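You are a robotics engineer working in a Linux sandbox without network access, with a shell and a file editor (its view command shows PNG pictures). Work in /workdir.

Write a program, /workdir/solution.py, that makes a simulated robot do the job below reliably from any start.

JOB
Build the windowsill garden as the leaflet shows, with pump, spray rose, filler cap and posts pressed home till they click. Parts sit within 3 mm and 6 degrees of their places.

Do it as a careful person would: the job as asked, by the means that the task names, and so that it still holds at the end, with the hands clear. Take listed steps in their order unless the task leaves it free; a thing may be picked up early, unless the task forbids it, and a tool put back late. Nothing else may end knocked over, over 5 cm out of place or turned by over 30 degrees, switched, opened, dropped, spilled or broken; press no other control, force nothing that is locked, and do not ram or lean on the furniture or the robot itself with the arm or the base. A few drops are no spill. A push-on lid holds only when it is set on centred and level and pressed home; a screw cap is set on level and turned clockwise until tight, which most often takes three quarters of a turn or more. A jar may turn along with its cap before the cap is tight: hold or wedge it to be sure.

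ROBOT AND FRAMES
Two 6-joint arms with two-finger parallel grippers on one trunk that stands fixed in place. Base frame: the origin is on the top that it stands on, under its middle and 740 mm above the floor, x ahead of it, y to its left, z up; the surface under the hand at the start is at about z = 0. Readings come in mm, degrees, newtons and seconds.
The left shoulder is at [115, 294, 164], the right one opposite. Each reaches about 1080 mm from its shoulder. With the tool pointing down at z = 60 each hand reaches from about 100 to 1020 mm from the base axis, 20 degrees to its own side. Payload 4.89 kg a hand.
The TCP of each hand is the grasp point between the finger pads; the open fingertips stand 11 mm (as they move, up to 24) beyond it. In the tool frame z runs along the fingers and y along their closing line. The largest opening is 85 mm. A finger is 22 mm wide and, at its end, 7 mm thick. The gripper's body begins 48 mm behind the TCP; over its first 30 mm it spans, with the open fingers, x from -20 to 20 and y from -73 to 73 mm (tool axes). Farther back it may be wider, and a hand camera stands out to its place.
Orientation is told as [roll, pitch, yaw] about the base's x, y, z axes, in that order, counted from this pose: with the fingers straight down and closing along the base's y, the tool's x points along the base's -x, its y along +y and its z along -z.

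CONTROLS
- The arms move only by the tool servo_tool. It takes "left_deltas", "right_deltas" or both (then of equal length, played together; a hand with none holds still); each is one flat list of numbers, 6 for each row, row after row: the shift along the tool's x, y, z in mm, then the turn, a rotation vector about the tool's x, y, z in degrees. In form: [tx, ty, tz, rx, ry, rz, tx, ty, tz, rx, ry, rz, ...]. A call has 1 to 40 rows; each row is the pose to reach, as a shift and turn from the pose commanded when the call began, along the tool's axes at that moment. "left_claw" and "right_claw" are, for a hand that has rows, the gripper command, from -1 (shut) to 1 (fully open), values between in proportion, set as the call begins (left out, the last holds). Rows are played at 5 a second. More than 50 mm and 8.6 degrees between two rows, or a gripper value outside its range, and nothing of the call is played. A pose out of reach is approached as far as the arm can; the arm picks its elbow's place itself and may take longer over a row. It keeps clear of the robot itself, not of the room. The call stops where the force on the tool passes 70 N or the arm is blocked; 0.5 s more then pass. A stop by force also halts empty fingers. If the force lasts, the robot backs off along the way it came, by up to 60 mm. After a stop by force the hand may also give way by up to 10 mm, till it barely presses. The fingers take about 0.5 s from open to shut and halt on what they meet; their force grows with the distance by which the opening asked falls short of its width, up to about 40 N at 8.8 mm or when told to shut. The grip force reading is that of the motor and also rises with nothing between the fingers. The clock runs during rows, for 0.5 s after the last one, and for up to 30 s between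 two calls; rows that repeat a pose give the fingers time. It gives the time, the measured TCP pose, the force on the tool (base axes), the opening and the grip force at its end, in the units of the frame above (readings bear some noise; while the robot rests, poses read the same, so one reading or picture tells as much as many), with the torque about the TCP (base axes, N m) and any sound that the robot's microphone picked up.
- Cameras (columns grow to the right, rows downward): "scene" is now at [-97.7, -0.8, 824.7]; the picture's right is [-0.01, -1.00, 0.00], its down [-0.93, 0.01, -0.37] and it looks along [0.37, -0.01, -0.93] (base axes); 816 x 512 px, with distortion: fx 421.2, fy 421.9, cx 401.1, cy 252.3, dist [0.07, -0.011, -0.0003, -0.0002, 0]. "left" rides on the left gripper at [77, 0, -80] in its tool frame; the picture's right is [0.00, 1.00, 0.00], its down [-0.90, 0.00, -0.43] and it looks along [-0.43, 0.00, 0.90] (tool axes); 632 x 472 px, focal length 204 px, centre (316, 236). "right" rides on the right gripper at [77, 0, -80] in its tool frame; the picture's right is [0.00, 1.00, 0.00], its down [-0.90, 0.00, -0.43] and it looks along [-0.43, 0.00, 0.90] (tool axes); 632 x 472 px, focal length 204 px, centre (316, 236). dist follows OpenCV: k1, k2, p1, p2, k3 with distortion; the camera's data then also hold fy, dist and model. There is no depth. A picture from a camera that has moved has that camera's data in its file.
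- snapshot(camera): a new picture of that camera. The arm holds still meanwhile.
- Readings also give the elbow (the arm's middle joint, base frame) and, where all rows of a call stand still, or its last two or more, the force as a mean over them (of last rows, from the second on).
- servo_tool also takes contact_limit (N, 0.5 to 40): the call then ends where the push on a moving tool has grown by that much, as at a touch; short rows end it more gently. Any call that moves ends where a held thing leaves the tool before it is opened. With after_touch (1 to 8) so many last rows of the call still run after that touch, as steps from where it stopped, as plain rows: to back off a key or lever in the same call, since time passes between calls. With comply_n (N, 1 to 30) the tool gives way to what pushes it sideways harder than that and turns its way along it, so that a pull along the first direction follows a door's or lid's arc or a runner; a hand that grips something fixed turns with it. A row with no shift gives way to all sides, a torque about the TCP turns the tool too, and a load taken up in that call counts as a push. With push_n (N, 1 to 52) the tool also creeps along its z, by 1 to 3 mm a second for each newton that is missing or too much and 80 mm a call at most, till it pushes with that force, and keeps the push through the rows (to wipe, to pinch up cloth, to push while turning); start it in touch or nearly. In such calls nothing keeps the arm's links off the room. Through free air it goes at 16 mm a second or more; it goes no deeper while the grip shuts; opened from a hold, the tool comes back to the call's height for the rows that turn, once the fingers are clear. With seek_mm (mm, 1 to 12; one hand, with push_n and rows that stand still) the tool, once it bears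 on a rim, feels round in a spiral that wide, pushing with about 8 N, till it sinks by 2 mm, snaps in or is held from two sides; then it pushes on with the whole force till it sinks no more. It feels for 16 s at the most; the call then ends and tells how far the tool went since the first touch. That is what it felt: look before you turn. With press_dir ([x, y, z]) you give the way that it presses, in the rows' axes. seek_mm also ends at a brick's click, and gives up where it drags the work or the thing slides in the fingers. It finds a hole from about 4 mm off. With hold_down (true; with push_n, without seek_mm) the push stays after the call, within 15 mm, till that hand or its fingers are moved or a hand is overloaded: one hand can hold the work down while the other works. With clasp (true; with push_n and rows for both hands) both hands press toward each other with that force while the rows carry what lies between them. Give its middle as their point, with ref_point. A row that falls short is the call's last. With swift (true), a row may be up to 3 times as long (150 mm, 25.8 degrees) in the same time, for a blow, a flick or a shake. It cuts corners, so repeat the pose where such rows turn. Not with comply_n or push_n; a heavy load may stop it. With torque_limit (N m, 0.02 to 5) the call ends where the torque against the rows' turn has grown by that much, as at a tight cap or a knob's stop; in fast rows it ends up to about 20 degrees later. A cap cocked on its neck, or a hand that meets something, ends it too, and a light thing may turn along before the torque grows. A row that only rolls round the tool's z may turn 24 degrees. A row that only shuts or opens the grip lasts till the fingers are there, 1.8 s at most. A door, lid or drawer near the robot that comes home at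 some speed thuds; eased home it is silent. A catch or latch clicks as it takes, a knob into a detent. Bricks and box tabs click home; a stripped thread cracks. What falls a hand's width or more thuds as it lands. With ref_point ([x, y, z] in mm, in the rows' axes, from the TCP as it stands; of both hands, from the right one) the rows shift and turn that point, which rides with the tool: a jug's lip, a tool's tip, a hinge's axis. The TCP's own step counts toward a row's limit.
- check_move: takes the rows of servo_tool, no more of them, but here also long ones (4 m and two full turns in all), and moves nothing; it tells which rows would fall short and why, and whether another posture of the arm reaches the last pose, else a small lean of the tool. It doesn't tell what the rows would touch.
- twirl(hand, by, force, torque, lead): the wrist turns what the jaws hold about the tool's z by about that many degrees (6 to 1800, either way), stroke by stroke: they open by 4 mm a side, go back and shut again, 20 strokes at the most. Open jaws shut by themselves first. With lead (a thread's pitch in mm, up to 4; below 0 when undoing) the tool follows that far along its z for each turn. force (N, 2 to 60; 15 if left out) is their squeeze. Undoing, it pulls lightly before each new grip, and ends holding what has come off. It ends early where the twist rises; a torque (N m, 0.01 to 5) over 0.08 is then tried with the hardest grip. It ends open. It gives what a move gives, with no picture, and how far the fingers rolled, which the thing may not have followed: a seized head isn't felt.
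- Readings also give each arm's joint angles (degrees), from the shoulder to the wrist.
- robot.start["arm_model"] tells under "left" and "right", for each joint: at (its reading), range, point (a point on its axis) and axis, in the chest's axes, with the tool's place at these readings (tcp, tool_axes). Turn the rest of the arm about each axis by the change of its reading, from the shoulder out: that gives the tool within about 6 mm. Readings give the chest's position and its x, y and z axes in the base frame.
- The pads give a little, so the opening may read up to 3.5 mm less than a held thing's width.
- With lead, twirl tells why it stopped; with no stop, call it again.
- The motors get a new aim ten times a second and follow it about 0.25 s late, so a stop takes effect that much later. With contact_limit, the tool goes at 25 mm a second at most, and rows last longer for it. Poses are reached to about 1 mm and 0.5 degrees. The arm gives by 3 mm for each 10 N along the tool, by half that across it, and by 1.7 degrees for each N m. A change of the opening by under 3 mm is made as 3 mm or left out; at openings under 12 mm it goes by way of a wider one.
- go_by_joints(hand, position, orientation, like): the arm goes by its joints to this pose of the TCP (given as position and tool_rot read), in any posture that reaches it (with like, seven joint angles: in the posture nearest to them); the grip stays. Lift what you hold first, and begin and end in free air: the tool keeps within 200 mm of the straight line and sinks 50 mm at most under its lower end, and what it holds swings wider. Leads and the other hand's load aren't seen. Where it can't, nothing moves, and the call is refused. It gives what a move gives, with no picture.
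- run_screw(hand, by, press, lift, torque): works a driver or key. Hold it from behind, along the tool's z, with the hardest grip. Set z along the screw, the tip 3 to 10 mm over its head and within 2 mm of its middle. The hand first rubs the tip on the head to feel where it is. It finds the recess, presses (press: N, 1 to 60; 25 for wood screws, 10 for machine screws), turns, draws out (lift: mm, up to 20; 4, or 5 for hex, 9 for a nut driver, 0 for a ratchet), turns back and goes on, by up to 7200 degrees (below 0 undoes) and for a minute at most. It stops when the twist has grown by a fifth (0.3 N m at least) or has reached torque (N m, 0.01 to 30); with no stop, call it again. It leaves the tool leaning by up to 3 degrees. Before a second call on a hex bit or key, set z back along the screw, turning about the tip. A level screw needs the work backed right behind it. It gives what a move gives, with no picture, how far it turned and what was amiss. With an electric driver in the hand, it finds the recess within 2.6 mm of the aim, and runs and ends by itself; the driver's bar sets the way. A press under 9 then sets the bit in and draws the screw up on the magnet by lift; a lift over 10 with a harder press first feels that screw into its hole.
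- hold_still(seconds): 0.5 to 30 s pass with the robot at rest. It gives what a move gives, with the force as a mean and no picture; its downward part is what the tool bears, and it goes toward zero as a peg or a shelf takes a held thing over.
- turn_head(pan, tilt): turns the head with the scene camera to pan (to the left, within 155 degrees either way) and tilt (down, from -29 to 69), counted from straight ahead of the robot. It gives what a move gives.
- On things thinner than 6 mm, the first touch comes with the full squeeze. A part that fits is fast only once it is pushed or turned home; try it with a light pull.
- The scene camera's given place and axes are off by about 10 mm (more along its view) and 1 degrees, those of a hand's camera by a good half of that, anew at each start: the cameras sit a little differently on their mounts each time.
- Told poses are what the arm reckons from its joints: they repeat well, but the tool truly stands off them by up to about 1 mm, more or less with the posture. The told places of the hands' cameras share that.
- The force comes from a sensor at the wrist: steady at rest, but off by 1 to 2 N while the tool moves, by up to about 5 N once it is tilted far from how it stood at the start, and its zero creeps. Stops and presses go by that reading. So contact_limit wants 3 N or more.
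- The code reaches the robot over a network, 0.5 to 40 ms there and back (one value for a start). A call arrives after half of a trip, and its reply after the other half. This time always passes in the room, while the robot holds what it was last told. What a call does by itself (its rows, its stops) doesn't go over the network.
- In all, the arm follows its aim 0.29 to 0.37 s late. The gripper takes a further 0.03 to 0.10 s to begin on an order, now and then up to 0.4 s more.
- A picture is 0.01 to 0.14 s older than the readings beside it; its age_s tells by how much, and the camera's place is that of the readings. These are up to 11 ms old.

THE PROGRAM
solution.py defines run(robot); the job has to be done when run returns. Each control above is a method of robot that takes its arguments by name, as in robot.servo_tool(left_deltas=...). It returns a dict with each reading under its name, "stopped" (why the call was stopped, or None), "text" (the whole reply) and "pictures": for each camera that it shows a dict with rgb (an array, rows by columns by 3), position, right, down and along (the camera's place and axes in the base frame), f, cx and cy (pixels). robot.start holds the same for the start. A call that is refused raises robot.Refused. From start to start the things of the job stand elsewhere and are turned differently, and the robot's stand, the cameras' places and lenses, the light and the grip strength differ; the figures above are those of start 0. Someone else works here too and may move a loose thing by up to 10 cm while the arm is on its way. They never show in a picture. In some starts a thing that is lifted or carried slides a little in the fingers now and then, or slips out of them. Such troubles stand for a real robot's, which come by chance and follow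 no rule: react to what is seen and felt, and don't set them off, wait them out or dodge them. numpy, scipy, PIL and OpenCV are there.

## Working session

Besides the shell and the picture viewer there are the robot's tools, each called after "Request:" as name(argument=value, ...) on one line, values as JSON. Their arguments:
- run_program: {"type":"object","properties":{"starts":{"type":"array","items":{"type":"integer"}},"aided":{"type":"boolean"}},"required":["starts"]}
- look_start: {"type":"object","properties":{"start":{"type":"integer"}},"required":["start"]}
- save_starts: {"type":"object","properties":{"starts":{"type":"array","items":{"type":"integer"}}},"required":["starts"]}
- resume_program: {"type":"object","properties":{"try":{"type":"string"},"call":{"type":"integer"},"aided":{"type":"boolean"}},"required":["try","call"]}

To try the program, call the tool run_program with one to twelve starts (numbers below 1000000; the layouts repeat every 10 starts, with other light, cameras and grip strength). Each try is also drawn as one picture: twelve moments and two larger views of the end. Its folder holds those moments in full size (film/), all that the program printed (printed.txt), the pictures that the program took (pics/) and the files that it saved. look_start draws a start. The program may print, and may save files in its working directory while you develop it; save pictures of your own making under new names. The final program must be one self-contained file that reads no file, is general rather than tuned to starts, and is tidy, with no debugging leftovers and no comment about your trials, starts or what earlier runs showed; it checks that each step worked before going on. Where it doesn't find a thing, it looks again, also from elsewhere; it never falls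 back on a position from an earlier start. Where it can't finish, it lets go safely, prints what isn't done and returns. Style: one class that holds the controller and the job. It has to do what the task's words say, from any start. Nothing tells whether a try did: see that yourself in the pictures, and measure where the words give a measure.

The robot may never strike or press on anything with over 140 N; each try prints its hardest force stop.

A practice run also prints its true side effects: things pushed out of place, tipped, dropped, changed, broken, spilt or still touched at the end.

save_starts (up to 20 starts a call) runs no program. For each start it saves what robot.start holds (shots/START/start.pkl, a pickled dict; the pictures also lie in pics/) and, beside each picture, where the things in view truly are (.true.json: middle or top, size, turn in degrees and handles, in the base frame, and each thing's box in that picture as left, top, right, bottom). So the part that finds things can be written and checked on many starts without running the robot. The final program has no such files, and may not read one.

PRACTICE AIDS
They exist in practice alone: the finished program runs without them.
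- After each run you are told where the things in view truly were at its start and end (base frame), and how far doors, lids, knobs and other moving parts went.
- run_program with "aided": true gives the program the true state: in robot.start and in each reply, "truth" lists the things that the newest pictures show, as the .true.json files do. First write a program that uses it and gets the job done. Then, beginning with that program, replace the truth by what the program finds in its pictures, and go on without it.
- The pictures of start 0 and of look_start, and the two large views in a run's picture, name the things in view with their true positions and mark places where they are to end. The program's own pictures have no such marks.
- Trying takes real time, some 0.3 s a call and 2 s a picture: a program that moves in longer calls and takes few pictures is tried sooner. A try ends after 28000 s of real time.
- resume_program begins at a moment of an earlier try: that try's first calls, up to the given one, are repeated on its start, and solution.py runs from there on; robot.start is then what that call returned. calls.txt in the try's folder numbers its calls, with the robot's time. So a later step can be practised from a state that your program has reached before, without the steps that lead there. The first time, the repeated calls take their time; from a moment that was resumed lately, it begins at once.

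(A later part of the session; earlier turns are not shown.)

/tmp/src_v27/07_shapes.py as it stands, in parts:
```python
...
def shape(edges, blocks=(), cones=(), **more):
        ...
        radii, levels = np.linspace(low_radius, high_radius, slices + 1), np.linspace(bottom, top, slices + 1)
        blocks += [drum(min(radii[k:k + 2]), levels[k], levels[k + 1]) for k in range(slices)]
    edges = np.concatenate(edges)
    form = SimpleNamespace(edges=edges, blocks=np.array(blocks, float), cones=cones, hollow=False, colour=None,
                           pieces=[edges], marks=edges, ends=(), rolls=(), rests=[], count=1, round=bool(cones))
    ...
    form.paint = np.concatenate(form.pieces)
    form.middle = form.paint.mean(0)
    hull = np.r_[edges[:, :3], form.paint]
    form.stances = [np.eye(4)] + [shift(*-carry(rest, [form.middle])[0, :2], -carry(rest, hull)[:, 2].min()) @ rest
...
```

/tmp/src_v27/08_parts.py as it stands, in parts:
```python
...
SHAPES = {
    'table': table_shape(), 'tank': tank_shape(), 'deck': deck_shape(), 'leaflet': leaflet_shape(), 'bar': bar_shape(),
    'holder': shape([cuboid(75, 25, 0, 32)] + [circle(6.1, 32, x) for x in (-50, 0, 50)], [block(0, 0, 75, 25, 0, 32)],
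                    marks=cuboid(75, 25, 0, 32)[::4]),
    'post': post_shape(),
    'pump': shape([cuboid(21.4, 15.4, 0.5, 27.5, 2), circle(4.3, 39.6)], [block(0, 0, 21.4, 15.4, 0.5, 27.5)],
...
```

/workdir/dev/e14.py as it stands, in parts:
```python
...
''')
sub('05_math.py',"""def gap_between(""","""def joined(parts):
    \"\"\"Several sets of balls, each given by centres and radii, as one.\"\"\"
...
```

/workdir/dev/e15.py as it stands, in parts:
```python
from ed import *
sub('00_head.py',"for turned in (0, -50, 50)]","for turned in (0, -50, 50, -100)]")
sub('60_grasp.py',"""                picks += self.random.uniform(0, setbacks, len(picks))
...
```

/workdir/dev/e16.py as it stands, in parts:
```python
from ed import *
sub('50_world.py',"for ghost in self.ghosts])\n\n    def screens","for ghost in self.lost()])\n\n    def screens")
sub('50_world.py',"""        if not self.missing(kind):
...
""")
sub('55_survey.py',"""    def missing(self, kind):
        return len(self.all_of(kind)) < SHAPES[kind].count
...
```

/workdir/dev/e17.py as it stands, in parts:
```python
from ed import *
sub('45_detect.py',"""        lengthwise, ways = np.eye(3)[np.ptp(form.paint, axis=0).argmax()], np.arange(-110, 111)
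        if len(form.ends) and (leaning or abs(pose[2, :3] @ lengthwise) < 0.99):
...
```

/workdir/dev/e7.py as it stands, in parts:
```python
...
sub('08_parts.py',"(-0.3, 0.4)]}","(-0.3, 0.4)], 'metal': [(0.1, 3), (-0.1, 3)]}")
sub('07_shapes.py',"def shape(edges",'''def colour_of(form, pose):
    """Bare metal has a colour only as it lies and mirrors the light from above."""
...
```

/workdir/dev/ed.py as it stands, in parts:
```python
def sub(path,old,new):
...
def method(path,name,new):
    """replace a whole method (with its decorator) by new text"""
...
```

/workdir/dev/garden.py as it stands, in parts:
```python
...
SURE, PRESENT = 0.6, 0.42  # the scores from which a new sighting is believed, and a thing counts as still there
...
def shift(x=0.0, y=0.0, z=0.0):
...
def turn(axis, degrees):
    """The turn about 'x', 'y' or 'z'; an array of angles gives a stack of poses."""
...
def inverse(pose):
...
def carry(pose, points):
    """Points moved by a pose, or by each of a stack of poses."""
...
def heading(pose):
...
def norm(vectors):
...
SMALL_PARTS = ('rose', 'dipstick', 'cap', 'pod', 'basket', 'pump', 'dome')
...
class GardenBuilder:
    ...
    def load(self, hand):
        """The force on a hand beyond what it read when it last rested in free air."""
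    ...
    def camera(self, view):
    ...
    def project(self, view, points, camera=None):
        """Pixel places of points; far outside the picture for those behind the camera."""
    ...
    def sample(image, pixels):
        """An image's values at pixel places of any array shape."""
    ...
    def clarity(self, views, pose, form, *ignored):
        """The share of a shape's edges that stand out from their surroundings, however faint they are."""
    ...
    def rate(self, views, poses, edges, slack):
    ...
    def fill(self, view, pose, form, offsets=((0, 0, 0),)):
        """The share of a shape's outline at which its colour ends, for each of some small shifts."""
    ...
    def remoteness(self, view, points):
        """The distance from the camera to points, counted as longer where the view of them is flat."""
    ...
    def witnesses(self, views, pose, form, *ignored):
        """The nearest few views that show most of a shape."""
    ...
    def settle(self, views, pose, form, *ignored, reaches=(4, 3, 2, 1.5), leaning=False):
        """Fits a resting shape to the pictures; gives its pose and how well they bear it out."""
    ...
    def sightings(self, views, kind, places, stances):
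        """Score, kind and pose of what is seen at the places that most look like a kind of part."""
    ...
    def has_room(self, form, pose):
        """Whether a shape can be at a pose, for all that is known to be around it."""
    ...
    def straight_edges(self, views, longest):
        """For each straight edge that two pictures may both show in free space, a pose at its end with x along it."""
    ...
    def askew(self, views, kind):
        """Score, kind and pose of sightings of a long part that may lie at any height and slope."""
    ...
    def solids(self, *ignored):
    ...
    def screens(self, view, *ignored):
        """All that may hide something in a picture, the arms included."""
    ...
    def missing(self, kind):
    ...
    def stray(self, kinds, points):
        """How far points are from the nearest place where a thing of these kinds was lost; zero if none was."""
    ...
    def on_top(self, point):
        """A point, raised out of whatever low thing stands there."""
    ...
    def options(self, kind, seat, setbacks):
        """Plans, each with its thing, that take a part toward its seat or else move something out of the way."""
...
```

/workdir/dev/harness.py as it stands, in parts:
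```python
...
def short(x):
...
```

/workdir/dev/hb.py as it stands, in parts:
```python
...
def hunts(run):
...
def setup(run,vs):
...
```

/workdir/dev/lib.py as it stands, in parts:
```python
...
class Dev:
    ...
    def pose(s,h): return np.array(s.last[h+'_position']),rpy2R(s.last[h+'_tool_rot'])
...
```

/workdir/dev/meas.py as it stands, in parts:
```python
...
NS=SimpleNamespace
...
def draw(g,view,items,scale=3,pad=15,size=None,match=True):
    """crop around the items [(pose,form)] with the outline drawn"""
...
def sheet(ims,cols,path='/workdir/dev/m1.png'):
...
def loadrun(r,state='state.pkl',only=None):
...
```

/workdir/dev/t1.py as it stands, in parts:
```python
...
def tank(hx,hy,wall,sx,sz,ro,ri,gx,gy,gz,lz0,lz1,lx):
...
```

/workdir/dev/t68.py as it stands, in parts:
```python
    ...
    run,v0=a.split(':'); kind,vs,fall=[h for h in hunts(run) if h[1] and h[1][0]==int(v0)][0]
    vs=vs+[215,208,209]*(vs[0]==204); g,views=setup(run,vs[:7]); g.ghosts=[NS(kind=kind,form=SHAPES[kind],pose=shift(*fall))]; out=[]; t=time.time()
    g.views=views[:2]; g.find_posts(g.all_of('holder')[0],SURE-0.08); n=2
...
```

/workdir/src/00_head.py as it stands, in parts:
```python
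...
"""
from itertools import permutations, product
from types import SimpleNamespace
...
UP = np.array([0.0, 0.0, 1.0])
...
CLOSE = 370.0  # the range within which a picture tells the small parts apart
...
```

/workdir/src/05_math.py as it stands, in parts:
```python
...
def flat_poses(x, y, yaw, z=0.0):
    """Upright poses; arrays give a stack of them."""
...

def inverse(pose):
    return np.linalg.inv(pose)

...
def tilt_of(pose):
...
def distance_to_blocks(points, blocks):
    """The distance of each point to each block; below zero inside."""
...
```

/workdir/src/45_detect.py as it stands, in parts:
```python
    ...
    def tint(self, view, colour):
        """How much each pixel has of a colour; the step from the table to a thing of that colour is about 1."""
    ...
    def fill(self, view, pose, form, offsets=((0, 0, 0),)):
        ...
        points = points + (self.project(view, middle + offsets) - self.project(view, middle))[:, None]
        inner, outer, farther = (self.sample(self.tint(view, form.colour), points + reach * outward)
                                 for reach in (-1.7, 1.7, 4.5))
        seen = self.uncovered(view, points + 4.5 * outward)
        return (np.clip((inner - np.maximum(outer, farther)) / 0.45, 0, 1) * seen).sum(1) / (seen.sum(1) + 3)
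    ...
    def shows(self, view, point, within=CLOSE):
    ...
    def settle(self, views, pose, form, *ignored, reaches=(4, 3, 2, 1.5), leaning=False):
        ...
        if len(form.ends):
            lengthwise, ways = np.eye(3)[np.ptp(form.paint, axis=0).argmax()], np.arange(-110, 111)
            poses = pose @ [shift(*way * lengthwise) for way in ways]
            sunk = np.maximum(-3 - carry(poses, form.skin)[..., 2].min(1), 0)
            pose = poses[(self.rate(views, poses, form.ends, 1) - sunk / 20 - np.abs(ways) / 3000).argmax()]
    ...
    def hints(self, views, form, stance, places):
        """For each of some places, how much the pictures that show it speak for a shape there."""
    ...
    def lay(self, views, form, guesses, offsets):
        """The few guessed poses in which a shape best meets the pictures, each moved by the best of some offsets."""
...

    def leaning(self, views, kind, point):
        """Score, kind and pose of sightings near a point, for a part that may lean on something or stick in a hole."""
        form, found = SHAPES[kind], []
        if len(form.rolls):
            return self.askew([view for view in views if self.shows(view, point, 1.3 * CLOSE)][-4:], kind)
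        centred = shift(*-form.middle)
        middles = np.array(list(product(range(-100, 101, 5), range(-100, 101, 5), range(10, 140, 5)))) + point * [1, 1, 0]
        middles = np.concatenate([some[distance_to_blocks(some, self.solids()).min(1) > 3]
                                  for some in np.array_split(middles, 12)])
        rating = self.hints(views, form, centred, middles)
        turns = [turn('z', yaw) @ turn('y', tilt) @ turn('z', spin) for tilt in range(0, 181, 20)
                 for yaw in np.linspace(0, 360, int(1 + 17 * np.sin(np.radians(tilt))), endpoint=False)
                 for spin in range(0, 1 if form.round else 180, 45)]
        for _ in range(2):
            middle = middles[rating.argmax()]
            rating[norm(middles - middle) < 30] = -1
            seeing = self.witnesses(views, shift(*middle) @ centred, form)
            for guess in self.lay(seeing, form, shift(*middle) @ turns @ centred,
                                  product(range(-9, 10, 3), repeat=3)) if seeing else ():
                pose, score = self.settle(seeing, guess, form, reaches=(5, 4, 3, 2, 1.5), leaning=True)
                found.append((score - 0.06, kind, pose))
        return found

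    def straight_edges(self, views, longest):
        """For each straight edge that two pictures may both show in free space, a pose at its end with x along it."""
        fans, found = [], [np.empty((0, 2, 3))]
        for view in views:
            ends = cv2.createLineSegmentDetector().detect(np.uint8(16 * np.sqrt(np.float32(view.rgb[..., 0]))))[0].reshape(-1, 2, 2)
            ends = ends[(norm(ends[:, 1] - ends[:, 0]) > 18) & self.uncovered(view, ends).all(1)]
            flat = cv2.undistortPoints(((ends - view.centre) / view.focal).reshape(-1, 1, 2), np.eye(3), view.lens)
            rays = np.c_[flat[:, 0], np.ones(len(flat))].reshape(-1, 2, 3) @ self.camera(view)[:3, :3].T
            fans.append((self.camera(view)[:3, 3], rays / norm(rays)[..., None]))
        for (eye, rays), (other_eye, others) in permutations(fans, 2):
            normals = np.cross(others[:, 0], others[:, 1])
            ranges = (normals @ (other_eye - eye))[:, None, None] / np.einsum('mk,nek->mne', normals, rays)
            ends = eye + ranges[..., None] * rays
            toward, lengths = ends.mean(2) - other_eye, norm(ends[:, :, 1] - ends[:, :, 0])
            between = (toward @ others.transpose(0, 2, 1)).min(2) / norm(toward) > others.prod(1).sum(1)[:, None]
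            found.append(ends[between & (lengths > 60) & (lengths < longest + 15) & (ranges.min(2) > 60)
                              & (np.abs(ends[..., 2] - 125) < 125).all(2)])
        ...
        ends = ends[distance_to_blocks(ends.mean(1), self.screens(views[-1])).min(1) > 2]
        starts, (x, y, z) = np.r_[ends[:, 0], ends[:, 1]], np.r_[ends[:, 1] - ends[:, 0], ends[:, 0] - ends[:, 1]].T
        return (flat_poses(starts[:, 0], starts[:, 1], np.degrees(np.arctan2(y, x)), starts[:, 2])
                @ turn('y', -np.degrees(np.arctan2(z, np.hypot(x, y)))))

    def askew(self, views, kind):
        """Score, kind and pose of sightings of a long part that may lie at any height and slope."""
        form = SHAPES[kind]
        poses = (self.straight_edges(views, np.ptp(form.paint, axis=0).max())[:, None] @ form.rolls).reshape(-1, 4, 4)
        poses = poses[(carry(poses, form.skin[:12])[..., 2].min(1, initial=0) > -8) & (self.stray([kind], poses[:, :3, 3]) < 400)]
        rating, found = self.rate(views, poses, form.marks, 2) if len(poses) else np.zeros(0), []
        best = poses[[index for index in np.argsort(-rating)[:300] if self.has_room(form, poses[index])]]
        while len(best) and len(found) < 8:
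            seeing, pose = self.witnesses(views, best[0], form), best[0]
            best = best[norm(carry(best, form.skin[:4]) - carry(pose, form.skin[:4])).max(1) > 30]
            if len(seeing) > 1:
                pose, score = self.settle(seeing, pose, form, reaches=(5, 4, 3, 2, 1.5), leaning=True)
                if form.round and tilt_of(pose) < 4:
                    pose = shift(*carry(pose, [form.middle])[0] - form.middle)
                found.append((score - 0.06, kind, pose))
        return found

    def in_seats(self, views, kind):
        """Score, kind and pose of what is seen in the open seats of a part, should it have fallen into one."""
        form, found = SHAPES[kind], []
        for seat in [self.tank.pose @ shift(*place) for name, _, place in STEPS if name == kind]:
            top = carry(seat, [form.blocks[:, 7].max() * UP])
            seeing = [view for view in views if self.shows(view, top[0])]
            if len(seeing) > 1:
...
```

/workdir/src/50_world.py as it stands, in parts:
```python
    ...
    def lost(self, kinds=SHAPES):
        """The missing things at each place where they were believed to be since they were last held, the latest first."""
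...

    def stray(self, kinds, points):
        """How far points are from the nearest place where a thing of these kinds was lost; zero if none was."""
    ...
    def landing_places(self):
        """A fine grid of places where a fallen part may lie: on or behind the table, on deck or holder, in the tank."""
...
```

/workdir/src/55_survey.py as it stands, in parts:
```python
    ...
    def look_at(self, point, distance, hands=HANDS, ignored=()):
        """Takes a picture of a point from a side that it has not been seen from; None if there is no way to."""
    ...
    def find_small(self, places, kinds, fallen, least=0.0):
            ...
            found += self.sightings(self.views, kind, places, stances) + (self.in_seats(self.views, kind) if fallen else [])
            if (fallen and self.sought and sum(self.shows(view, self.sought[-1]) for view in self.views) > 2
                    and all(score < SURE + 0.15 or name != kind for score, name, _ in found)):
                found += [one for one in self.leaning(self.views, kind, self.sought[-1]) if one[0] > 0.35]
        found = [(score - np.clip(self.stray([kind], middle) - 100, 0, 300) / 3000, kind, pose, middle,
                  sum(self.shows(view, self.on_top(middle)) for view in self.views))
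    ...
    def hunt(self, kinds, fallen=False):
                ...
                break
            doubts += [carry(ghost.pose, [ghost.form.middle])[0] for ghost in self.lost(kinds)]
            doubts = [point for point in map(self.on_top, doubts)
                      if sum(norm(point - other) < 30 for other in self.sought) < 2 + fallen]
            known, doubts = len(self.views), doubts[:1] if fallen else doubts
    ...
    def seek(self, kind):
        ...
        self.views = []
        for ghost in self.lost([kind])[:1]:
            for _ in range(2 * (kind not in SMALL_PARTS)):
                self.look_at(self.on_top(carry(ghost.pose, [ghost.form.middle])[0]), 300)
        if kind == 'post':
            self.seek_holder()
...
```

View /workdir/dev/m1.png

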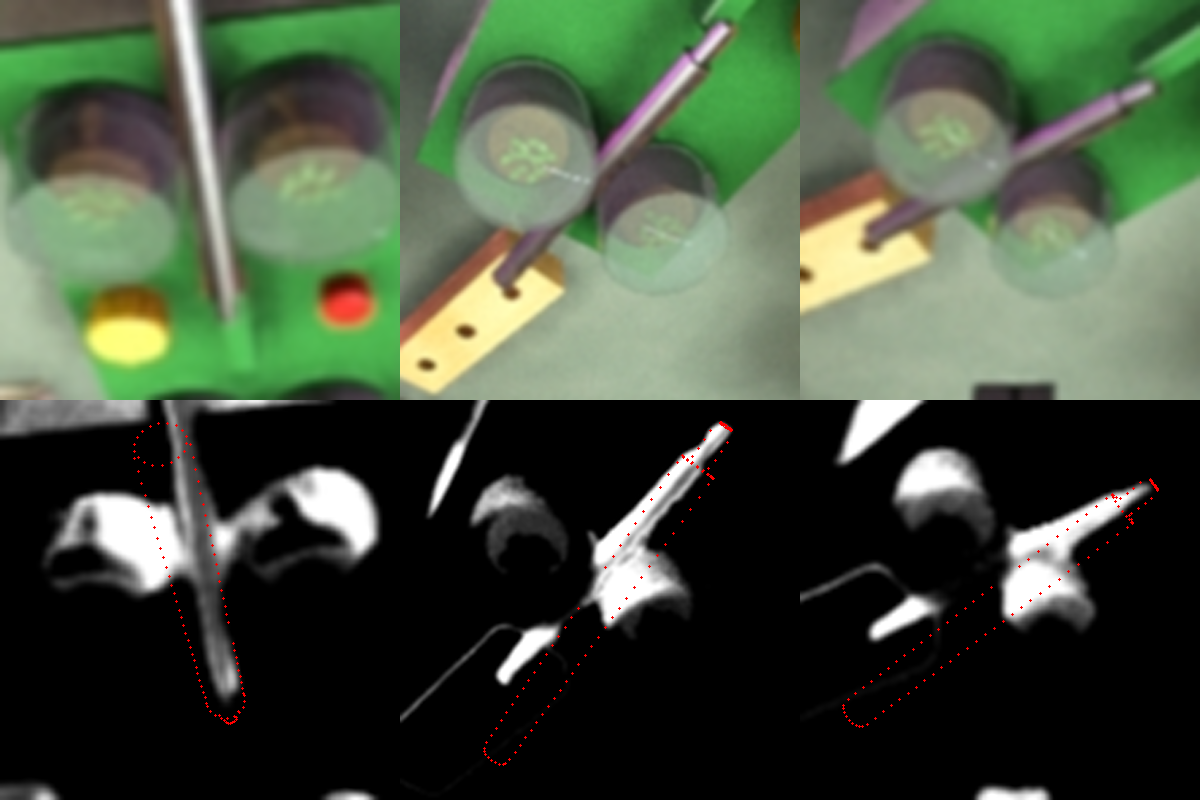

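```bash
cd /workdir/dev; export OMP_NUM_THREADS=1; cat > t70.py <<'E'
from hb import *
g,views=setup('027_start94',[204,205,215]); P=np.load('post94.npy'); f=SHAPES['post']
def full(v,q):
    px=g.project(v,carry(P,f.skin)); c=px.mean(0).astype(int); r=int(np.ptp(px,axis=0).max()/2+12); return np.array(q)*r/200+c-r
def tri(obs): 
    o=least_squares(lambda X:np.concatenate([g.project(views[k],X)-full(views[k],q) for k,q in obs]),P[:3,3]); return o.x,np.abs(o.fun).max()
a,ea=tri([(0,(230,318)),(1,(326,25)),(2,(355,90))]); b,eb=tri([(1,(103,280)),(2,(70,240))])
T=inverse(g.tank.pose); print(carry(T,[a,b]).round(),ea,eb,norm(a-b))
print([t.kind for t in g.things]); print([carry(T,[g.camera(v)[:3,3]]).round() for v in views])
best=[]
for yaw in range(-8,9,4):
  for tilt in range(66,115,6):
    Q=shift(*a)@turn('z',heading(g.tank.pose)+180+yaw)@turn('y',tilt)@shift(z=-164)
    q,s=g.settle(views,Q,f,reaches=(5,4,3,2,1.5),leaning=True); best.append((s,q))
for s,q in sorted(best,key=lambda o:-o[0])[:3]: print(round(s,2),carry(T@q,[[0,0,0],[0,0,164]]).round().tolist(),[g.fill(v,q,f).round(2) for v in views],g.has_room(f,q),len(g.witnesses(views,q,f)),g.clarity(views,q,f))
q=max(best,key=lambda o:o[0])[1]; np.save('post94b.npy',q); sheet([draw(g,v,[(q,f)],size=(400,400),pad=10) for v in views],3)
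E
python3 t70.py
```

```text
[[ 22.   0. 100.]
 [186.   0.  73.]] 1.1468681020653548 1.010649373850157 166.13075505015965
['tank', 'deck', 'table', 'leaflet', 'holder', 'post', 'bar', 'rose', 'dome', 'dome', 'basket', 'dipstick', 'cap', 'pod', 'pod', 'pod', 'pod', 'basket', 'basket', 'dome', 'dome', 'pump', 'basket']
[array([[327., -32., 307.]]), array([[  1., -89., 305.]]), array([[ -48., -155.,  372.]])]
0.53 [[182.0, 1.0, 71.0], [20.0, 1.0, 100.0]] [array([0.18]), array([0.46]), array([0.53])] True 3 0.5805676438677907
0.53 [[183.0, -1.0, 74.0], [21.0, 1.0, 100.0]] [array([0.18]), array([0.43]), array([0.52])] True 3 0.5778434408823869
0.53 [[183.0, -1.0, 74.0], [21.0, 1.0, 100.0]] [array([0.17]), array([0.43]), array([0.52])] True 3 0.5751903445913111
```

View /workdir/dev/m1.png

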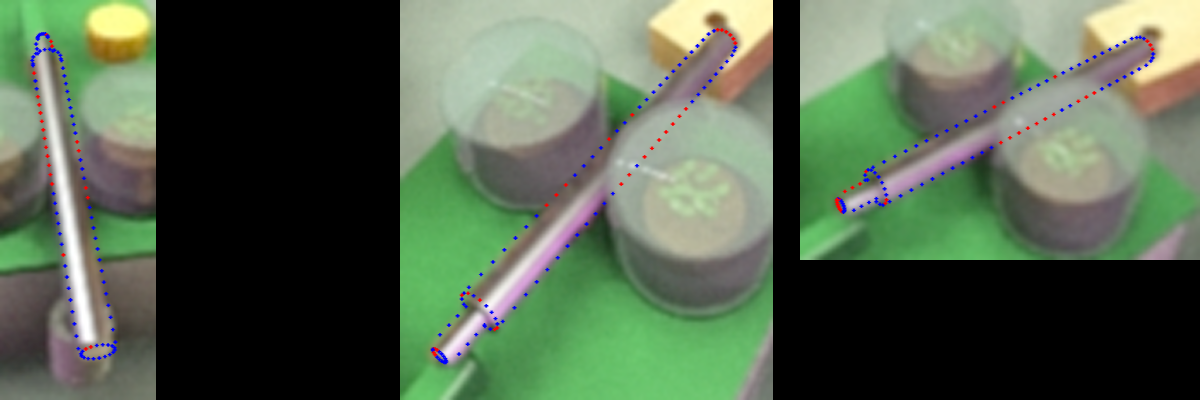

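```bash
cd /workdir/dev; export OMP_NUM_THREADS=1; cat > t71.py <<'E'
from hb import *
P=np.load('post94b.npy'); f=SHAPES['post']
for vs in ([204,205],[204,205,215]):
    g,views=setup('027_start94',vs); T=inverse(g.tank.pose)
    poses=(g.straight_edges(views,148)[:,None]@f.rolls).reshape(-1,4,4)
    poses=poses[carry(poses,f.skin[:12])[...,2].min(1)>-8]; r=g.rate(views,poses,f.marks,2); o=np.argsort(-r); poses,r=poses[o],r[o]
    L=carry(inverse(P)@poses,[[0,0,0],[0,0,148]]); d=norm(L[...,:2]).max(1); print(len(poses),'true rate',g.rate(views,P[None],f.marks,2),'top',r[[0,10,50,299]].round(2))
    for i in np.flatnonzero(d<14)[:8]:
        q,s=g.settle(views,poses[i],f,reaches=(5,4,3,2,1.5),leaning=True)
        print(i,r[i].round(2),d[i].round(),L[i,:,2].round(),g.has_room(f,poses[i]),len(g.witnesses(views,poses[i],f)),round(s,2),carry(T@q,[[0,0,0],[0,0,164]]).round().tolist())
    g.ghosts=[NS(kind='post',pose=g.tank.pose@shift(153))]
    print([(round(s,2),round(g.clarity(views,q,f),2),carry(T@q,[f.middle]).round().tolist()) for s,k,q in g.askew(views,'post')])
E
python3 t71.py
```

```text
808 true rate [0.26376296] top [0.28 0.23 0.21 0.16]
13 0.23 13.0 [ 13. 161.] True 2 0.27 [[165.0, 2.0, 91.0], [6.0, -3.0, 131.0]]
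99 0.2 11.0 [ 87. -61.] True 2 0.3 [[112.0, -4.0, 89.0], [269.0, 11.0, 42.0]]
603 0.11 10.0 [ 87. -61.] True 2 0.18 [[172.0, 1.0, 82.0], [328.0, 5.0, 31.0]]
[(np.float64(0.21), np.float64(0.38), [[166.0, -16.0, 192.0]]), (np.float64(0.19), np.float64(0.28), [[107.0, 1.0, 103.0]]), (np.float64(0.15), np.float64(0.3), [[142.0, -10.0, 144.0]]), (np.float64(0.1), np.float64(0.37), [[209.0, -89.0, 167.0]]), (np.float64(0.12), np.float64(0.41), [[209.0, 59.0, 165.0]]), (np.float64(0.24), np.float64(0.45), [[136.0, -20.0, 210.0]]), (np.float64(0.2), np.float64(0.43), [[162.0, -27.0, 107.0]]), (np.float64(0.12), np.float64(0.32), [[166.0, -7.0, 142.0]])]
2260 true rate [0.28570811] top [0.29 0.27 0.25 0.21]
58 0.25 13.0 [ 13. 161.] True 3 0.26 [[156.0, 6.0, 85.0], [-2.0, -5.0, 127.0]]
548 0.19 11.0 [ 87. -61.] True 3 0.35 [[113.0, -4.0, 90.0], [268.0, 10.0, 41.0]]
1630 0.12 10.0 [ 87. -61.] True 3 0.17 [[175.0, -0.0, 89.0], [328.0, 6.0, 30.0]]
[(np.float64(0.27), np.float64(0.7), [[-2.0, 66.0, 66.0]]), (np.float64(0.28), np.float64(0.73), [[-55.0, 71.0, 59.0]]), (np.float64(0.17), np.float64(0.35), [[120.0, -2.0, 132.0]]), (np.float64(0.16), np.float64(0.33), [[170.0, -13.0, 132.0]]), (np.float64(0.1), np.float64(0.34), [[209.0, -89.0, 167.0]]), (np.float64(0.2), np.float64(0.31), [[84.0, 1.0, 104.0]]), (np.float64(0.12), np.float64(0.39), [[209.0, 59.0, 165.0]]), (np.float64(0.31), np.float64(0.44), [[355.0, -6.0, 54.0]])]
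```

```bash
cd /workdir/dev; export OMP_NUM_THREADS=1; cp -r ../src /tmp/src_v28a; cat > e18.py <<'E'
from ed import *
method('45_detect.py','leaning','''
    def leaning(self, views, kind, point):
        """Score, kind and pose of sightings near a point, for a part that may lean on something or stick in a hole."""
        form, found = SHAPES[kind], []
        centred, span = shift(*-form.middle), np.arange(-20, 21) * (7 if kind == 'post' else 5)
        middles = np.array(list(product(span, span, range(10, 140, 5)))) + point * [1, 1, 0]
        middles = np.concatenate([some[distance_to_blocks(some, self.solids()).min(1) > 3]
                                  for some in np.array_split(middles, 12)])
        if kind == 'post':
            views = [view for view in views if self.shows(view, point, 1.3 * CLOSE)][-4:]
            rating = self.hints(views, form, form.rests[0] @ centred, middles)
            return self.askew(views, kind) + self.try_poses(views, kind, self.rods(views, middles[np.argsort(-rating)[:250]]))
        rating = self.hints(views, form, centred, middles)
        turns = [turn('z', yaw) @ turn('y', tilt) @ turn('z', spin) for tilt in range(0, 181, 20)
                 for yaw in np.linspace(0, 360, int(1 + 17 * np.sin(np.radians(tilt))), endpoint=False)
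                 for spin in range(0, 1 if form.round else 180, 45)]
        for _ in range(2):
            middle = middles[rating.argmax()]
            rating[norm(middles - middle) < 30] = -1
            seeing = self.witnesses(views, shift(*middle) @ centred, form)
            for guess in self.lay(seeing, form, shift(*middle) @ turns @ centred,
                                  product(range(-9, 10, 3), repeat=3)) if seeing else ():
                pose, score = self.settle(seeing, guess, form, reaches=(5, 4, 3, 2, 1.5), leaning=True)
                found.append((score - 0.06, kind, pose))
        return found

    def rods(self, views, points):
        """Poses of a post through two of some points, by how long a streak of its colour the pictures show between them."""
        ends = np.array(list(combinations(points, 2)))
        ends = ends[np.abs(norm(ends[:, 1] - ends[:, 0]) - 100) < 55]
        spots, rating = np.linspace(ends[:, 0], ends[:, 1], 12), np.zeros(len(ends))
        for view in views:
            aside = np.cross(ends[:, 1] - ends[:, 0], ends[:, 0] - self.camera(view)[:3, 3])
            colour = [self.sample(self.tint(view, 'metal'), self.project(view, spots + way * aside / norm(aside)[:, None]))
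                      for way in (-13, 13, -3, 3)]
            rating += np.sqrt(np.clip(np.max(colour[2:], 0) - np.max(colour[:2], 0), 0, 0.5).sum(0))
        ends = ends[np.argsort(-rating ** 2 * norm(ends[:, 1] - ends[:, 0]))[:300]]
        return pointing(ends.mean(1), ends[:, 1] - ends[:, 0]) @ turn('y', 90) @ shift(*-SHAPES['post'].middle)
''')
sub('00_head.py','import permutations, product','import combinations, permutations, product')
sub('45_detect.py','''        starts, (x, y, z) = np.r_[ends[:, 0], ends[:, 1]], np.r_[ends[:, 1] - ends[:, 0], ends[:, 0] - ends[:, 1]].T
        return (flat_poses(starts[:, 0], starts[:, 1], np.degrees(np.arctan2(y, x)), starts[:, 2])
                @ turn('y', -np.degrees(np.arctan2(z, np.hypot(x, y)))))
''','''        ends = np.r_[ends, ends[:, ::-1]]
        return pointing(ends[:, 0], ends[:, 1] - ends[:, 0])
''')
sub('05_math.py','def inverse(pose):','''def pointing(origins, directions):
    """Poses whose x axes point along some directions, with their y axes level."""
    x, y, z = directions.T
    return (flat_poses(origins[:, 0], origins[:, 1], np.degrees(np.arctan2(y, x)), origins[:, 2])
            @ turn('y', -np.degrees(np.arctan2(z, np.hypot(x, y)))))


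def inverse(pose):''')
method('45_detect.py','askew','''
    def askew(self, views, kind):
        """Score, kind and pose of sightings of a long part that may lie at any height and slope."""
        form = SHAPES[kind]
        poses = (self.straight_edges(views, np.ptp(form.paint, axis=0).max())[:, None] @ form.rolls).reshape(-1, 4, 4)
        poses = poses[(carry(poses, form.skin[:12])[..., 2].min(1, initial=0) > -8) & (self.stray([kind], poses[:, :3, 3]) < 400)]
        rating = self.rate(views, poses, form.marks, 2) if len(poses) else np.zeros(0)
        return self.try_poses(views, kind, poses[np.argsort(-rating)[:300]])

    def try_poses(self, views, kind, poses):
        """Score, kind and pose of a long part, fitted from the first few distinct ones of some guessed poses."""
        form, found = SHAPES[kind], []
        poses = poses[[index for index, pose in enumerate(poses) if self.has_room(form, pose)]]
        while len(poses) and len(found) < 8:
            seeing, pose = self.witnesses(views, poses[0], form), poses[0]
            poses = poses[norm(carry(poses, form.skin[:4]) - carry(pose, form.skin[:4])).max(1) > 30]
            if len(seeing) > 1:
                pose, score = self.settle(seeing, pose, form, reaches=(5, 4, 3, 2, 1.5), leaning=True)
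                if form.round and tilt_of(pose) < 4:
                    pose = shift(*carry(pose, [form.middle])[0] - form.middle)
                found.append((score - 0.06, kind, pose))
        return found
''')
sub('45_detect.py','''        inner, outer, farther = (self.sample(self.tint(view, form.colour), points + reach * outward)
                                 for reach in (-1.7, 1.7, 4.5))
''','''        deeper, inner, outer, farther = (self.sample(self.tint(view, form.colour), points + reach * outward)
                                         for reach in (-4.5, -1.7, 1.7, 4.5))
        # Along its outline, metal mirrors what lies beside it.
        inner = np.maximum(inner, deeper * (form.colour == 'metal'))
''')
E
python3 e18.py; ./build.sh; cat > t72.py <<'E'
from hb import *
f=SHAPES['post']
for a in sys.argv[1:]:
    run,v0,n=a.split(':'); kind,vs,fall=[h for h in hunts(run) if h[1] and h[1][0]==int(v0)][0]; vs=(vs+[215]*(vs[0]==204))[:int(n)]
    g,views=setup(run,vs); T=inverse(g.tank.pose); g.ghosts=[NS(kind='post',pose=shift(*fall))]; t=time.time()
    S=g.leaning(views,'post',g.on_top(fall+74*UP)); o=sorted(range(len(S)),key=lambda i:-S[i][0])
    print(a,round(time.time()-t),*[f"#{i} {S[i][0]:.2f}{carry(T@S[i][2],[[0,0,0],[0,0,164]]).round().astype(int).tolist()}" for i in o[:4]],flush=True)
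E
(python3 t72.py 027_start94:204:2 027_start94:204:3 024_start68:105:2 024_start68:105:6 024_start62:96:3 > o1 2>&1 & python3 t72.py 025_start76:94:3 025_start76:94:8 024_start64:148:6 025_start71:130:4 024_start60:99:4 > o2 2>&1; wait); cat o1 o2
```

```text
2020 dev/garden.py
027_start94:204:2 4 #14 0.55[[183, 0, 74], [21, 1, 100]] #8 0.53[[40, 1, 98], [199, 3, 60]] #10 0.39[[55, -1, 138], [198, 2, 59]] #11 0.38[[-17, 6, 61], [135, 3, 124]]
027_start94:204:3 4 #10 0.57[[183, 0, 74], [21, 1, 100]] #9 0.53[[36, 1, 98], [198, -1, 71]] #12 0.43[[173, 26, 30], [101, -42, 160]] #14 0.42[[57, -7, 140], [198, 3, 58]]
024_start68:105:2 3 #2 0.66[[95, -56, 59], [130, 88, 128]] #8 0.52[[97, -61, 67], [132, 84, 136]] #11 0.47[[93, -75, 59], [125, 76, 114]] #10 0.45[[99, -48, 74], [135, 103, 128]]
024_start68:105:6 4 #12 0.50[[134, 83, 119], [92, -63, 58]] #10 0.49[[99, -50, 67], [108, 91, 150]] #2 0.49[[128, 85, 127], [91, -61, 61]] #11 0.44[[116, 78, 132], [96, -65, 53]]
024_start62:96:3 3 #9 0.64[[-302, 33, 5], [-162, 119, 2]] #1 0.48[[-167, 118, 23], [-304, 30, 8]] #8 0.48[[-167, 118, 25], [-304, 30, 7]] #11 0.29[[-234, 74, 13], [-151, 112, 150]]
025_start76:94:3 3 #8 0.58[[-323, 18, 6], [-159, 21, 15]] #10 0.47[[-294, 19, 20], [-140, 10, 76]] #5 0.43[[-224, -26, 178], [-209, 23, 22]] #6 0.43[[-196, -36, 210], [-143, 17, 64]]
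025_start76:94:8 3 #8 0.58[[-323, 18, 6], [-159, 21, 15]] #10 0.47[[-294, 19, 20], [-140, 10, 76]] #5 0.43[[-224, -26, 178], [-209, 23, 22]] #6 0.43[[-196, -36, 210], [-143, 17, 64]]
024_start64:148:6 3 #9 0.43[[96, -62, 1], [107, -95, 162]] #5 0.35[[-173, 160, 3], [-153, 322, 24]] #7 0.34[[278, 317, 207], [306, 156, 192]] #6 0.32[[88, 172, 192], [-23, 281, 142]]
025_start71:130:4 2 #1 0.54[[-150, 24, 86], [-190, -11, 241]] #6 0.41[[-215, -41, 55], [-379, -47, 53]] #4 0.38[[-364, -21, 92], [-200, -14, 95]] #2 0.37[[-219, -8, 117], [-383, -14, 112]]
024_start60:99:4 4 #4 0.55[[-462, -55, 100], [-582, -146, 34]] #0 0.45[[-328, -329, 171], [-350, -491, 159]] #1 0.33[[-488, -106, 131], [-332, -69, 166]] #9 0.33[[-148, 46, 51], [-192, 132, 183]]
```

```bash
cd /workdir/dev; export OMP_NUM_THREADS=1; cat > e19.py <<'E'
from ed import *
sub('45_detect.py','''                    pose = shift(*carry(pose, [form.middle])[0] - form.middle)
                found.append((score - 0.06, kind, pose))
''','''                    pose = shift(*carry(pose, [form.middle])[0] - form.middle)
                # Each half has to rest on something.
                points, half = carry(pose, form.skin), (form.skin - form.middle) @ form.lengthwise > 0
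                gaps = np.minimum(distance_to_blocks(points, self.screens(views[-1])).min(1), points[:, 2])
                found.append((score - np.clip(max(gaps[half].min(), gaps[~half].min()) / 250, 0.05, 0.25), kind, pose))
''')
sub('45_detect.py','''            lengthwise, ways = np.eye(3)[np.ptp(form.paint, axis=0).argmax()], np.arange(-110, 111)
            poses = pose @ [shift(*way * lengthwise) for way in ways]
''','''            ways = np.arange(-110, 111)
            poses = pose @ [shift(*way * form.lengthwise) for way in ways]
''')
sub('07_shapes.py',"    form.middle = form.paint.mean(0)\n","    form.middle, form.lengthwise = form.paint.mean(0), np.eye(3)[np.ptp(form.paint, axis=0).argmax()]\n")
E
python3 e19.py; ./build.sh; cat >> t68.py <<'E'
    if not g.missing(kind):
        import harness; print('   ',[(harness.short(p),t.kind) for p,t in g.options(kind,g.tank.pose@shift(153,0,24),0) if t is g.things[-1]])
E
(python3 t68.py 027_start94:204 024_start60:99 024_start62:96 025_start70:142 025_start76:94 > o1 2>&1 & python3 t68.py 025_start71:130 024_start63:100 024_start64:148 024_start68:105 021_start42:434 > o2 2>&1; wait); cat o1 o2; python3 t53.py 0.66 3 024_start60:$(python3 -c "
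from meas import *
g,V=loadrun('024_start60',only=lambda v:False); print(*[V[k].call for k in(99,100,101)],sep=',')") 024_start63:$(python3 -c "
from meas import *
g,V=loadrun('024_start63',only=lambda v:False); print(*[V[k].call for k in(100,101,102)],sep=',')")
```

```text
2023 dev/garden.py
027_start94:204 fall [153.  -1.   0.] 2:[[-112, -4, 172]] 3:[[479, 190, 177]] 4:[[553, 86, 7]] 5:[[654, 128, 7]] MISSING 13
024_start60:99 fall [-227.    7.    0.] 2:[[-255, 12, 106]] 3:[[-255, 12, 106]] 4:[] [[-255.0, 12.0, 32.0], [-255.0, 12.0, 196.0]] 14
    [('[left c2.0 seat w13.8 held[   0.     0.  -138.5    0.     0.     0. ] end[439. 190.  24.]]', 'post')]
024_start62:96 fall [-166.  -11.    0.] 2:[[-236, 68, 7]] 3:[[-238, 72, 7]] 4:[] [[-301.0, 32.0, 7.0], [-162.0, 120.0, 7.0]] 15
    [('[left c23.9 relay w13.8 held[-80.    0.  -20.5   0.   90.   -0. ] end[280. 604.   7.]]', 'post')]
025_start70:142 fall [234.   2.   0.] [[276.0, -19.0, 6.0], [276.0, -19.0, 170.0]] 0
    [('[left c2.7 seat w13.8 held[   0.     0.  -138.5    0.     0.    -0. ] end[206.  -7.  24.]]', 'post')]
025_start76:94 fall [-153.    1.    0.] 2:[[-179, 2, 72]] 3:[[-638, 9, 7]] 4:[[-555, -361, 122]] 5:[[-202, 24, 83]] 6:[[-202, 24, 83]] 7:[[-467, -197, 181]] MISSING 18
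025_start71:130 fall [-152.    0.    1.] 2:[[-177, 0, 77]] 3:[[-177, 0, 78]] 4:[[-177, 0, 78]] 5:[] [[-178.0, -0.0, 4.0], [-178.0, -0.0, 168.0]] 16
    [('[right c1.8 seat w13.8 held[   0.     0.  -138.5    0.     0.     0. ] end[ 667. -199.   23.]]', 'post')]
024_start63:100 fall [183.  -7.   0.] 2:[[272, -12, 108]] 3:[[272, -12, 108]] 4:[[272, -12, 108]] 5:[] [[272.0, -12.0, 35.0], [272.0, -12.0, 199.0]] 17
    [('[left c1.5 seat w13.8 held[   0.     0.  -138.5    0.     0.     0. ] end[ 387. -138.   24.]]', 'post')]
024_start64:148 fall [187.   2.   0.] 2:[[311, -106, 7]] 3:[[311, -106, 7]] 4:[[310, -108, 7]] 5:[[305, -109, 7]] 6:[] [[353.0, -183.0, 7.0], [263.0, -46.0, 7.0]] 24
    []
024_start68:105 fall [  6. -47.  -0.] 2:[[170, -37, 7]] 3:[[170, -37, 7]] 4:[[112, 6, 95]] 5:[[170, -37, 7]] 6:[[170, -37, 7]] 7:[[170, -37, 7]] MISSING 49
021_start42:434 fall [-181.  140.   -0.] 2:[[-208, 71, 7]] 3:[[-208, 71, 7]] 4:[[-208, 71, 7]] 5:[[-208, 71, 7]] 6:[[-208, 71, 7]] 7:[[-208, 71, 7]] MISSING 22
```

View /workdir/dev/m1.png

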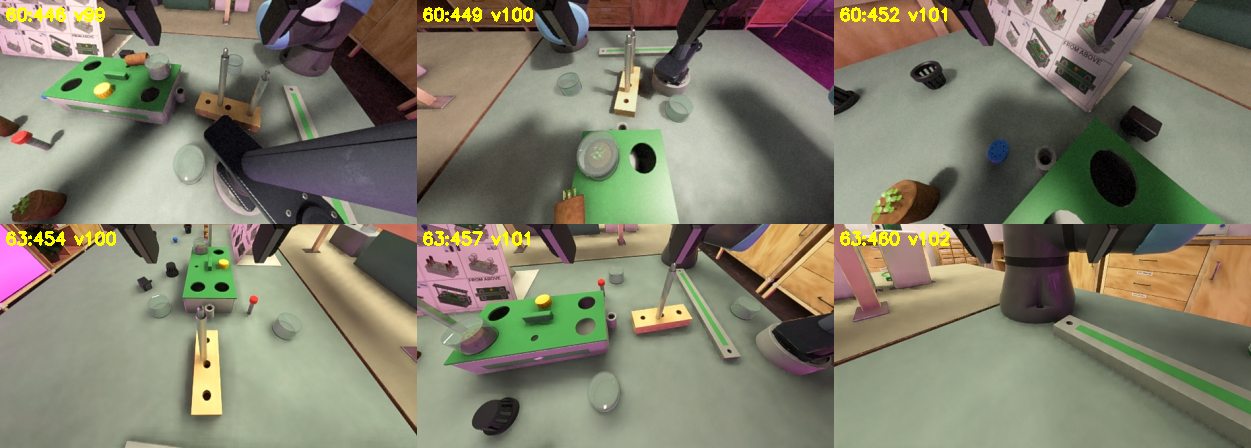

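```bash
cd /workdir/dev; export OMP_NUM_THREADS=1; cat > e20.py <<'E'
from ed import *
sub('55_survey.py','''            if (fallen and self.sought and sum(self.shows(view, self.sought[-1]) for view in self.views) > 2
                    and all(score < SURE + 0.15 or name != kind for score, name, _ in found)):
                found += [one for one in self.leaning(self.views, kind, self.sought[-1]) if one[0] > 0.35]
''','''            points = self.last_places([kind])[:1] if fallen else []
            for point in points + [place for place in self.sought[-1:] if points and norm(place - points[0]) > 40]:
                if (sum(self.shows(view, point) for view in self.views) > 1 + (kind != 'post')
                        and all(score < SURE + 0.15 or name != kind for score, name, _ in found)):
                    found += [one for one in self.leaning(self.views, kind, point) if one[0] > 0.35]
''')
sub('55_survey.py','''            doubts += [carry(ghost.pose, [ghost.form.middle])[0] for ghost in self.lost(kinds)]
            doubts = [point for point in map(self.on_top, doubts)
''','''            doubts = [point for point in [*map(self.on_top, doubts), *self.last_places(kinds)]
''')
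sub('55_survey.py','''        for ghost in self.lost([kind])[:1]:
            for _ in range(2 * (kind not in SMALL_PARTS)):
                self.look_at(self.on_top(carry(ghost.pose, [ghost.form.middle])[0]), 300)
''','''        if kind not in SMALL_PARTS:
            for point in 2 * self.last_places([kind])[:1]:
                self.look_at(point, 300)
''')
sub('50_world.py','''    def stray(self''','''    def last_places(self, kinds):
        return [self.on_top(carry(ghost.pose, [ghost.form.middle])[0]) for ghost in self.lost(kinds)]

    def stray(self''')
E
python3 e20.py; ./build.sh; sed -i 's/vs+\[215,208,209\]\*/vs+[215,216,217]*/' t68.py
(python3 t68.py 027_start94:204 024_start60:99 024_start62:96 025_start70:142 025_start76:94 > o1 2>&1 & python3 t68.py 025_start71:130 024_start63:100 024_start64:148 024_start68:105 021_start42:434 > o2 2>&1; wait); cat o1 o2; cat > t73.py <<'E'
from hb import *
f=SHAPES['post']; ims=[]
for a in sys.argv[1:]:
    run,v0,n=a.split(':'); kind,vs,fall=[h for h in hunts(run) if h[1] and h[1][0]==int(v0)][0]; vs=vs[:int(n)]
    g,views=setup(run,vs); T=inverse(g.tank.pose); g.ghosts=[NS(kind='post',form=f,pose=shift(*fall))]
    S=g.sightings(views,'post',g.landing_places(),f.stances); n=len(S); S+=g.leaning(views,'post',g.last_places(['post'])[0]); o=sorted(range(len(S)),key=lambda i:-S[i][0])
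    print(a,[int(g.remoteness(v,g.last_places(['post'])[0])) for v in views],*[f"{'SL'[i>=n]} {S[i][0]:.2f} s{sum(g.shows(v,g.on_top(carry(S[i][2],[f.middle])[0])) for v in views)} {carry(T@S[i][2],[[0,0,0],[0,0,164]]).round().astype(int).tolist()}" for i in o[:3]],sep='\n  ',flush=True)
    for i in o[:2]: ims+=[draw(g,v,[(S[i][2],f)],size=(260,260),pad=20) for v in (g.witnesses(views,S[i][2],f)*2)[:2]]
sheet(ims,4)
E
python3 t73.py 021_start42:434:5 024_start68:105:2 025_start76:94:2
```

```text
2027 dev/garden.py
027_start94:204 fall [153.  -1.   0.] 2:[[110, 1, 86]] 3:[[110, 0, 86]] 4:[[110, 0, 86]] 5:[[-606, 28, 95]] MISSING 22
024_start60:99 fall [-227.    7.    0.] 2:[[-255, 12, 106]] 3:[[-255, 12, 106]] 4:[] [[-255.0, 12.0, 32.0], [-255.0, 12.0, 196.0]] 14
    [('[left c2.0 seat w13.8 held[   0.     0.  -138.5    0.     0.     0. ] end[439. 190.  24.]]', 'post')]
024_start62:96 fall [-166.  -11.    0.] 2:[[-239, 72, 4]] 3:[[-238, 72, 7]] 4:[] [[-301.0, 32.0, 7.0], [-162.0, 120.0, 7.0]] 20
    [('[left c23.9 relay w13.8 held[-80.    0.  -20.5   0.   90.   -0. ] end[280. 604.   7.]]', 'post')]
025_start70:142 fall [234.   2.   0.] [[276.0, -19.0, 6.0], [276.0, -19.0, 170.0]] 0
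    [('[left c2.7 seat w13.8 held[   0.     0.  -138.5    0.     0.    -0. ] end[206.  -7.  24.]]', 'post')]
025_start76:94 fall [-153.    1.    0.] 2:[[-249, 19, 10]] 3:[[-638, 9, 7]] 4:[[-249, 19, 10]] 5:[[-249, 19, 10]] 6:[[-249, 19, 10]] 7:[[-249, 19, 10]] MISSING 32
025_start71:130 fall [-152.    0.    1.] 2:[[-177, 0, 77]] 3:[[-177, 0, 78]] 4:[[-177, 0, 78]] 5:[] [[-178.0, -0.0, 4.0], [-178.0, -0.0, 168.0]] 14
    [('[right c1.8 seat w13.8 held[   0.     0.  -138.5    0.     0.     0. ] end[ 667. -199.   23.]]', 'post')]
024_start63:100 fall [183.  -7.   0.] 2:[[272, -12, 108]] 3:[[272, -12, 108]] 4:[[272, -12, 108]] 5:[] [[272.0, -12.0, 35.0], [272.0, -12.0, 199.0]] 16
    [('[left c1.5 seat w13.8 held[   0.     0.  -138.5    0.     0.     0. ] end[ 387. -138.   24.]]', 'post')]
024_start64:148 fall [187.   2.   0.] 2:[[311, -106, 7]] 3:[[311, -106, 7]] 4:[[310, -108, 7]] 5:[[305, -109, 7]] 6:[] [[353.0, -183.0, 7.0], [263.0, -46.0, 7.0]] 35
    []
024_start68:105 fall [  6. -47.  -0.] 2:[[111, 9, 90]] 3:[[111, 9, 90]] 4:[[112, 6, 95]] 5:[[170, -37, 7]] 6:[[170, -37, 7]] 7:[[170, -37, 7]] MISSING 53
021_start42:434 fall [-181.  140.   -0.] 2:[[-208, 71, 7]] 3:[[-208, 71, 7]] 4:[[-208, 71, 7]] 5:[[-208, 71, 7]] 6:[[-208, 71, 7]] 7:[[-208, 71, 7]] MISSING 23
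021_start42:434:5
  [331, 333, 836, 1549, 2114]
  S 0.76 s0 [[-139, 98, 7], [-291, 37, 7]]
  S 0.71 s0 [[-284, 35, 7], [-134, 101, 7]]
  L 0.68 s0 [[-284, 39, 11], [-133, 101, 10]]
024_start68:105:2
  [301, 302]
  L 0.66 s2 [[95, -56, 59], [130, 88, 128]]
  S 0.58 s1 [[218, 20, 7], [113, -106, 7]]
  S 0.55 s0 [[279, 26, 30], [279, 26, 194]]
025_start76:94:2
  [301, 300]
  S 0.64 s0 [[-229, -472, 7], [-393, -473, 7]]
  S 0.64 s0 [[-229, -472, 7], [-393, -473, 7]]
  L 0.59 s1 [[-323, 18, 6], [-159, 21, 15]]
```

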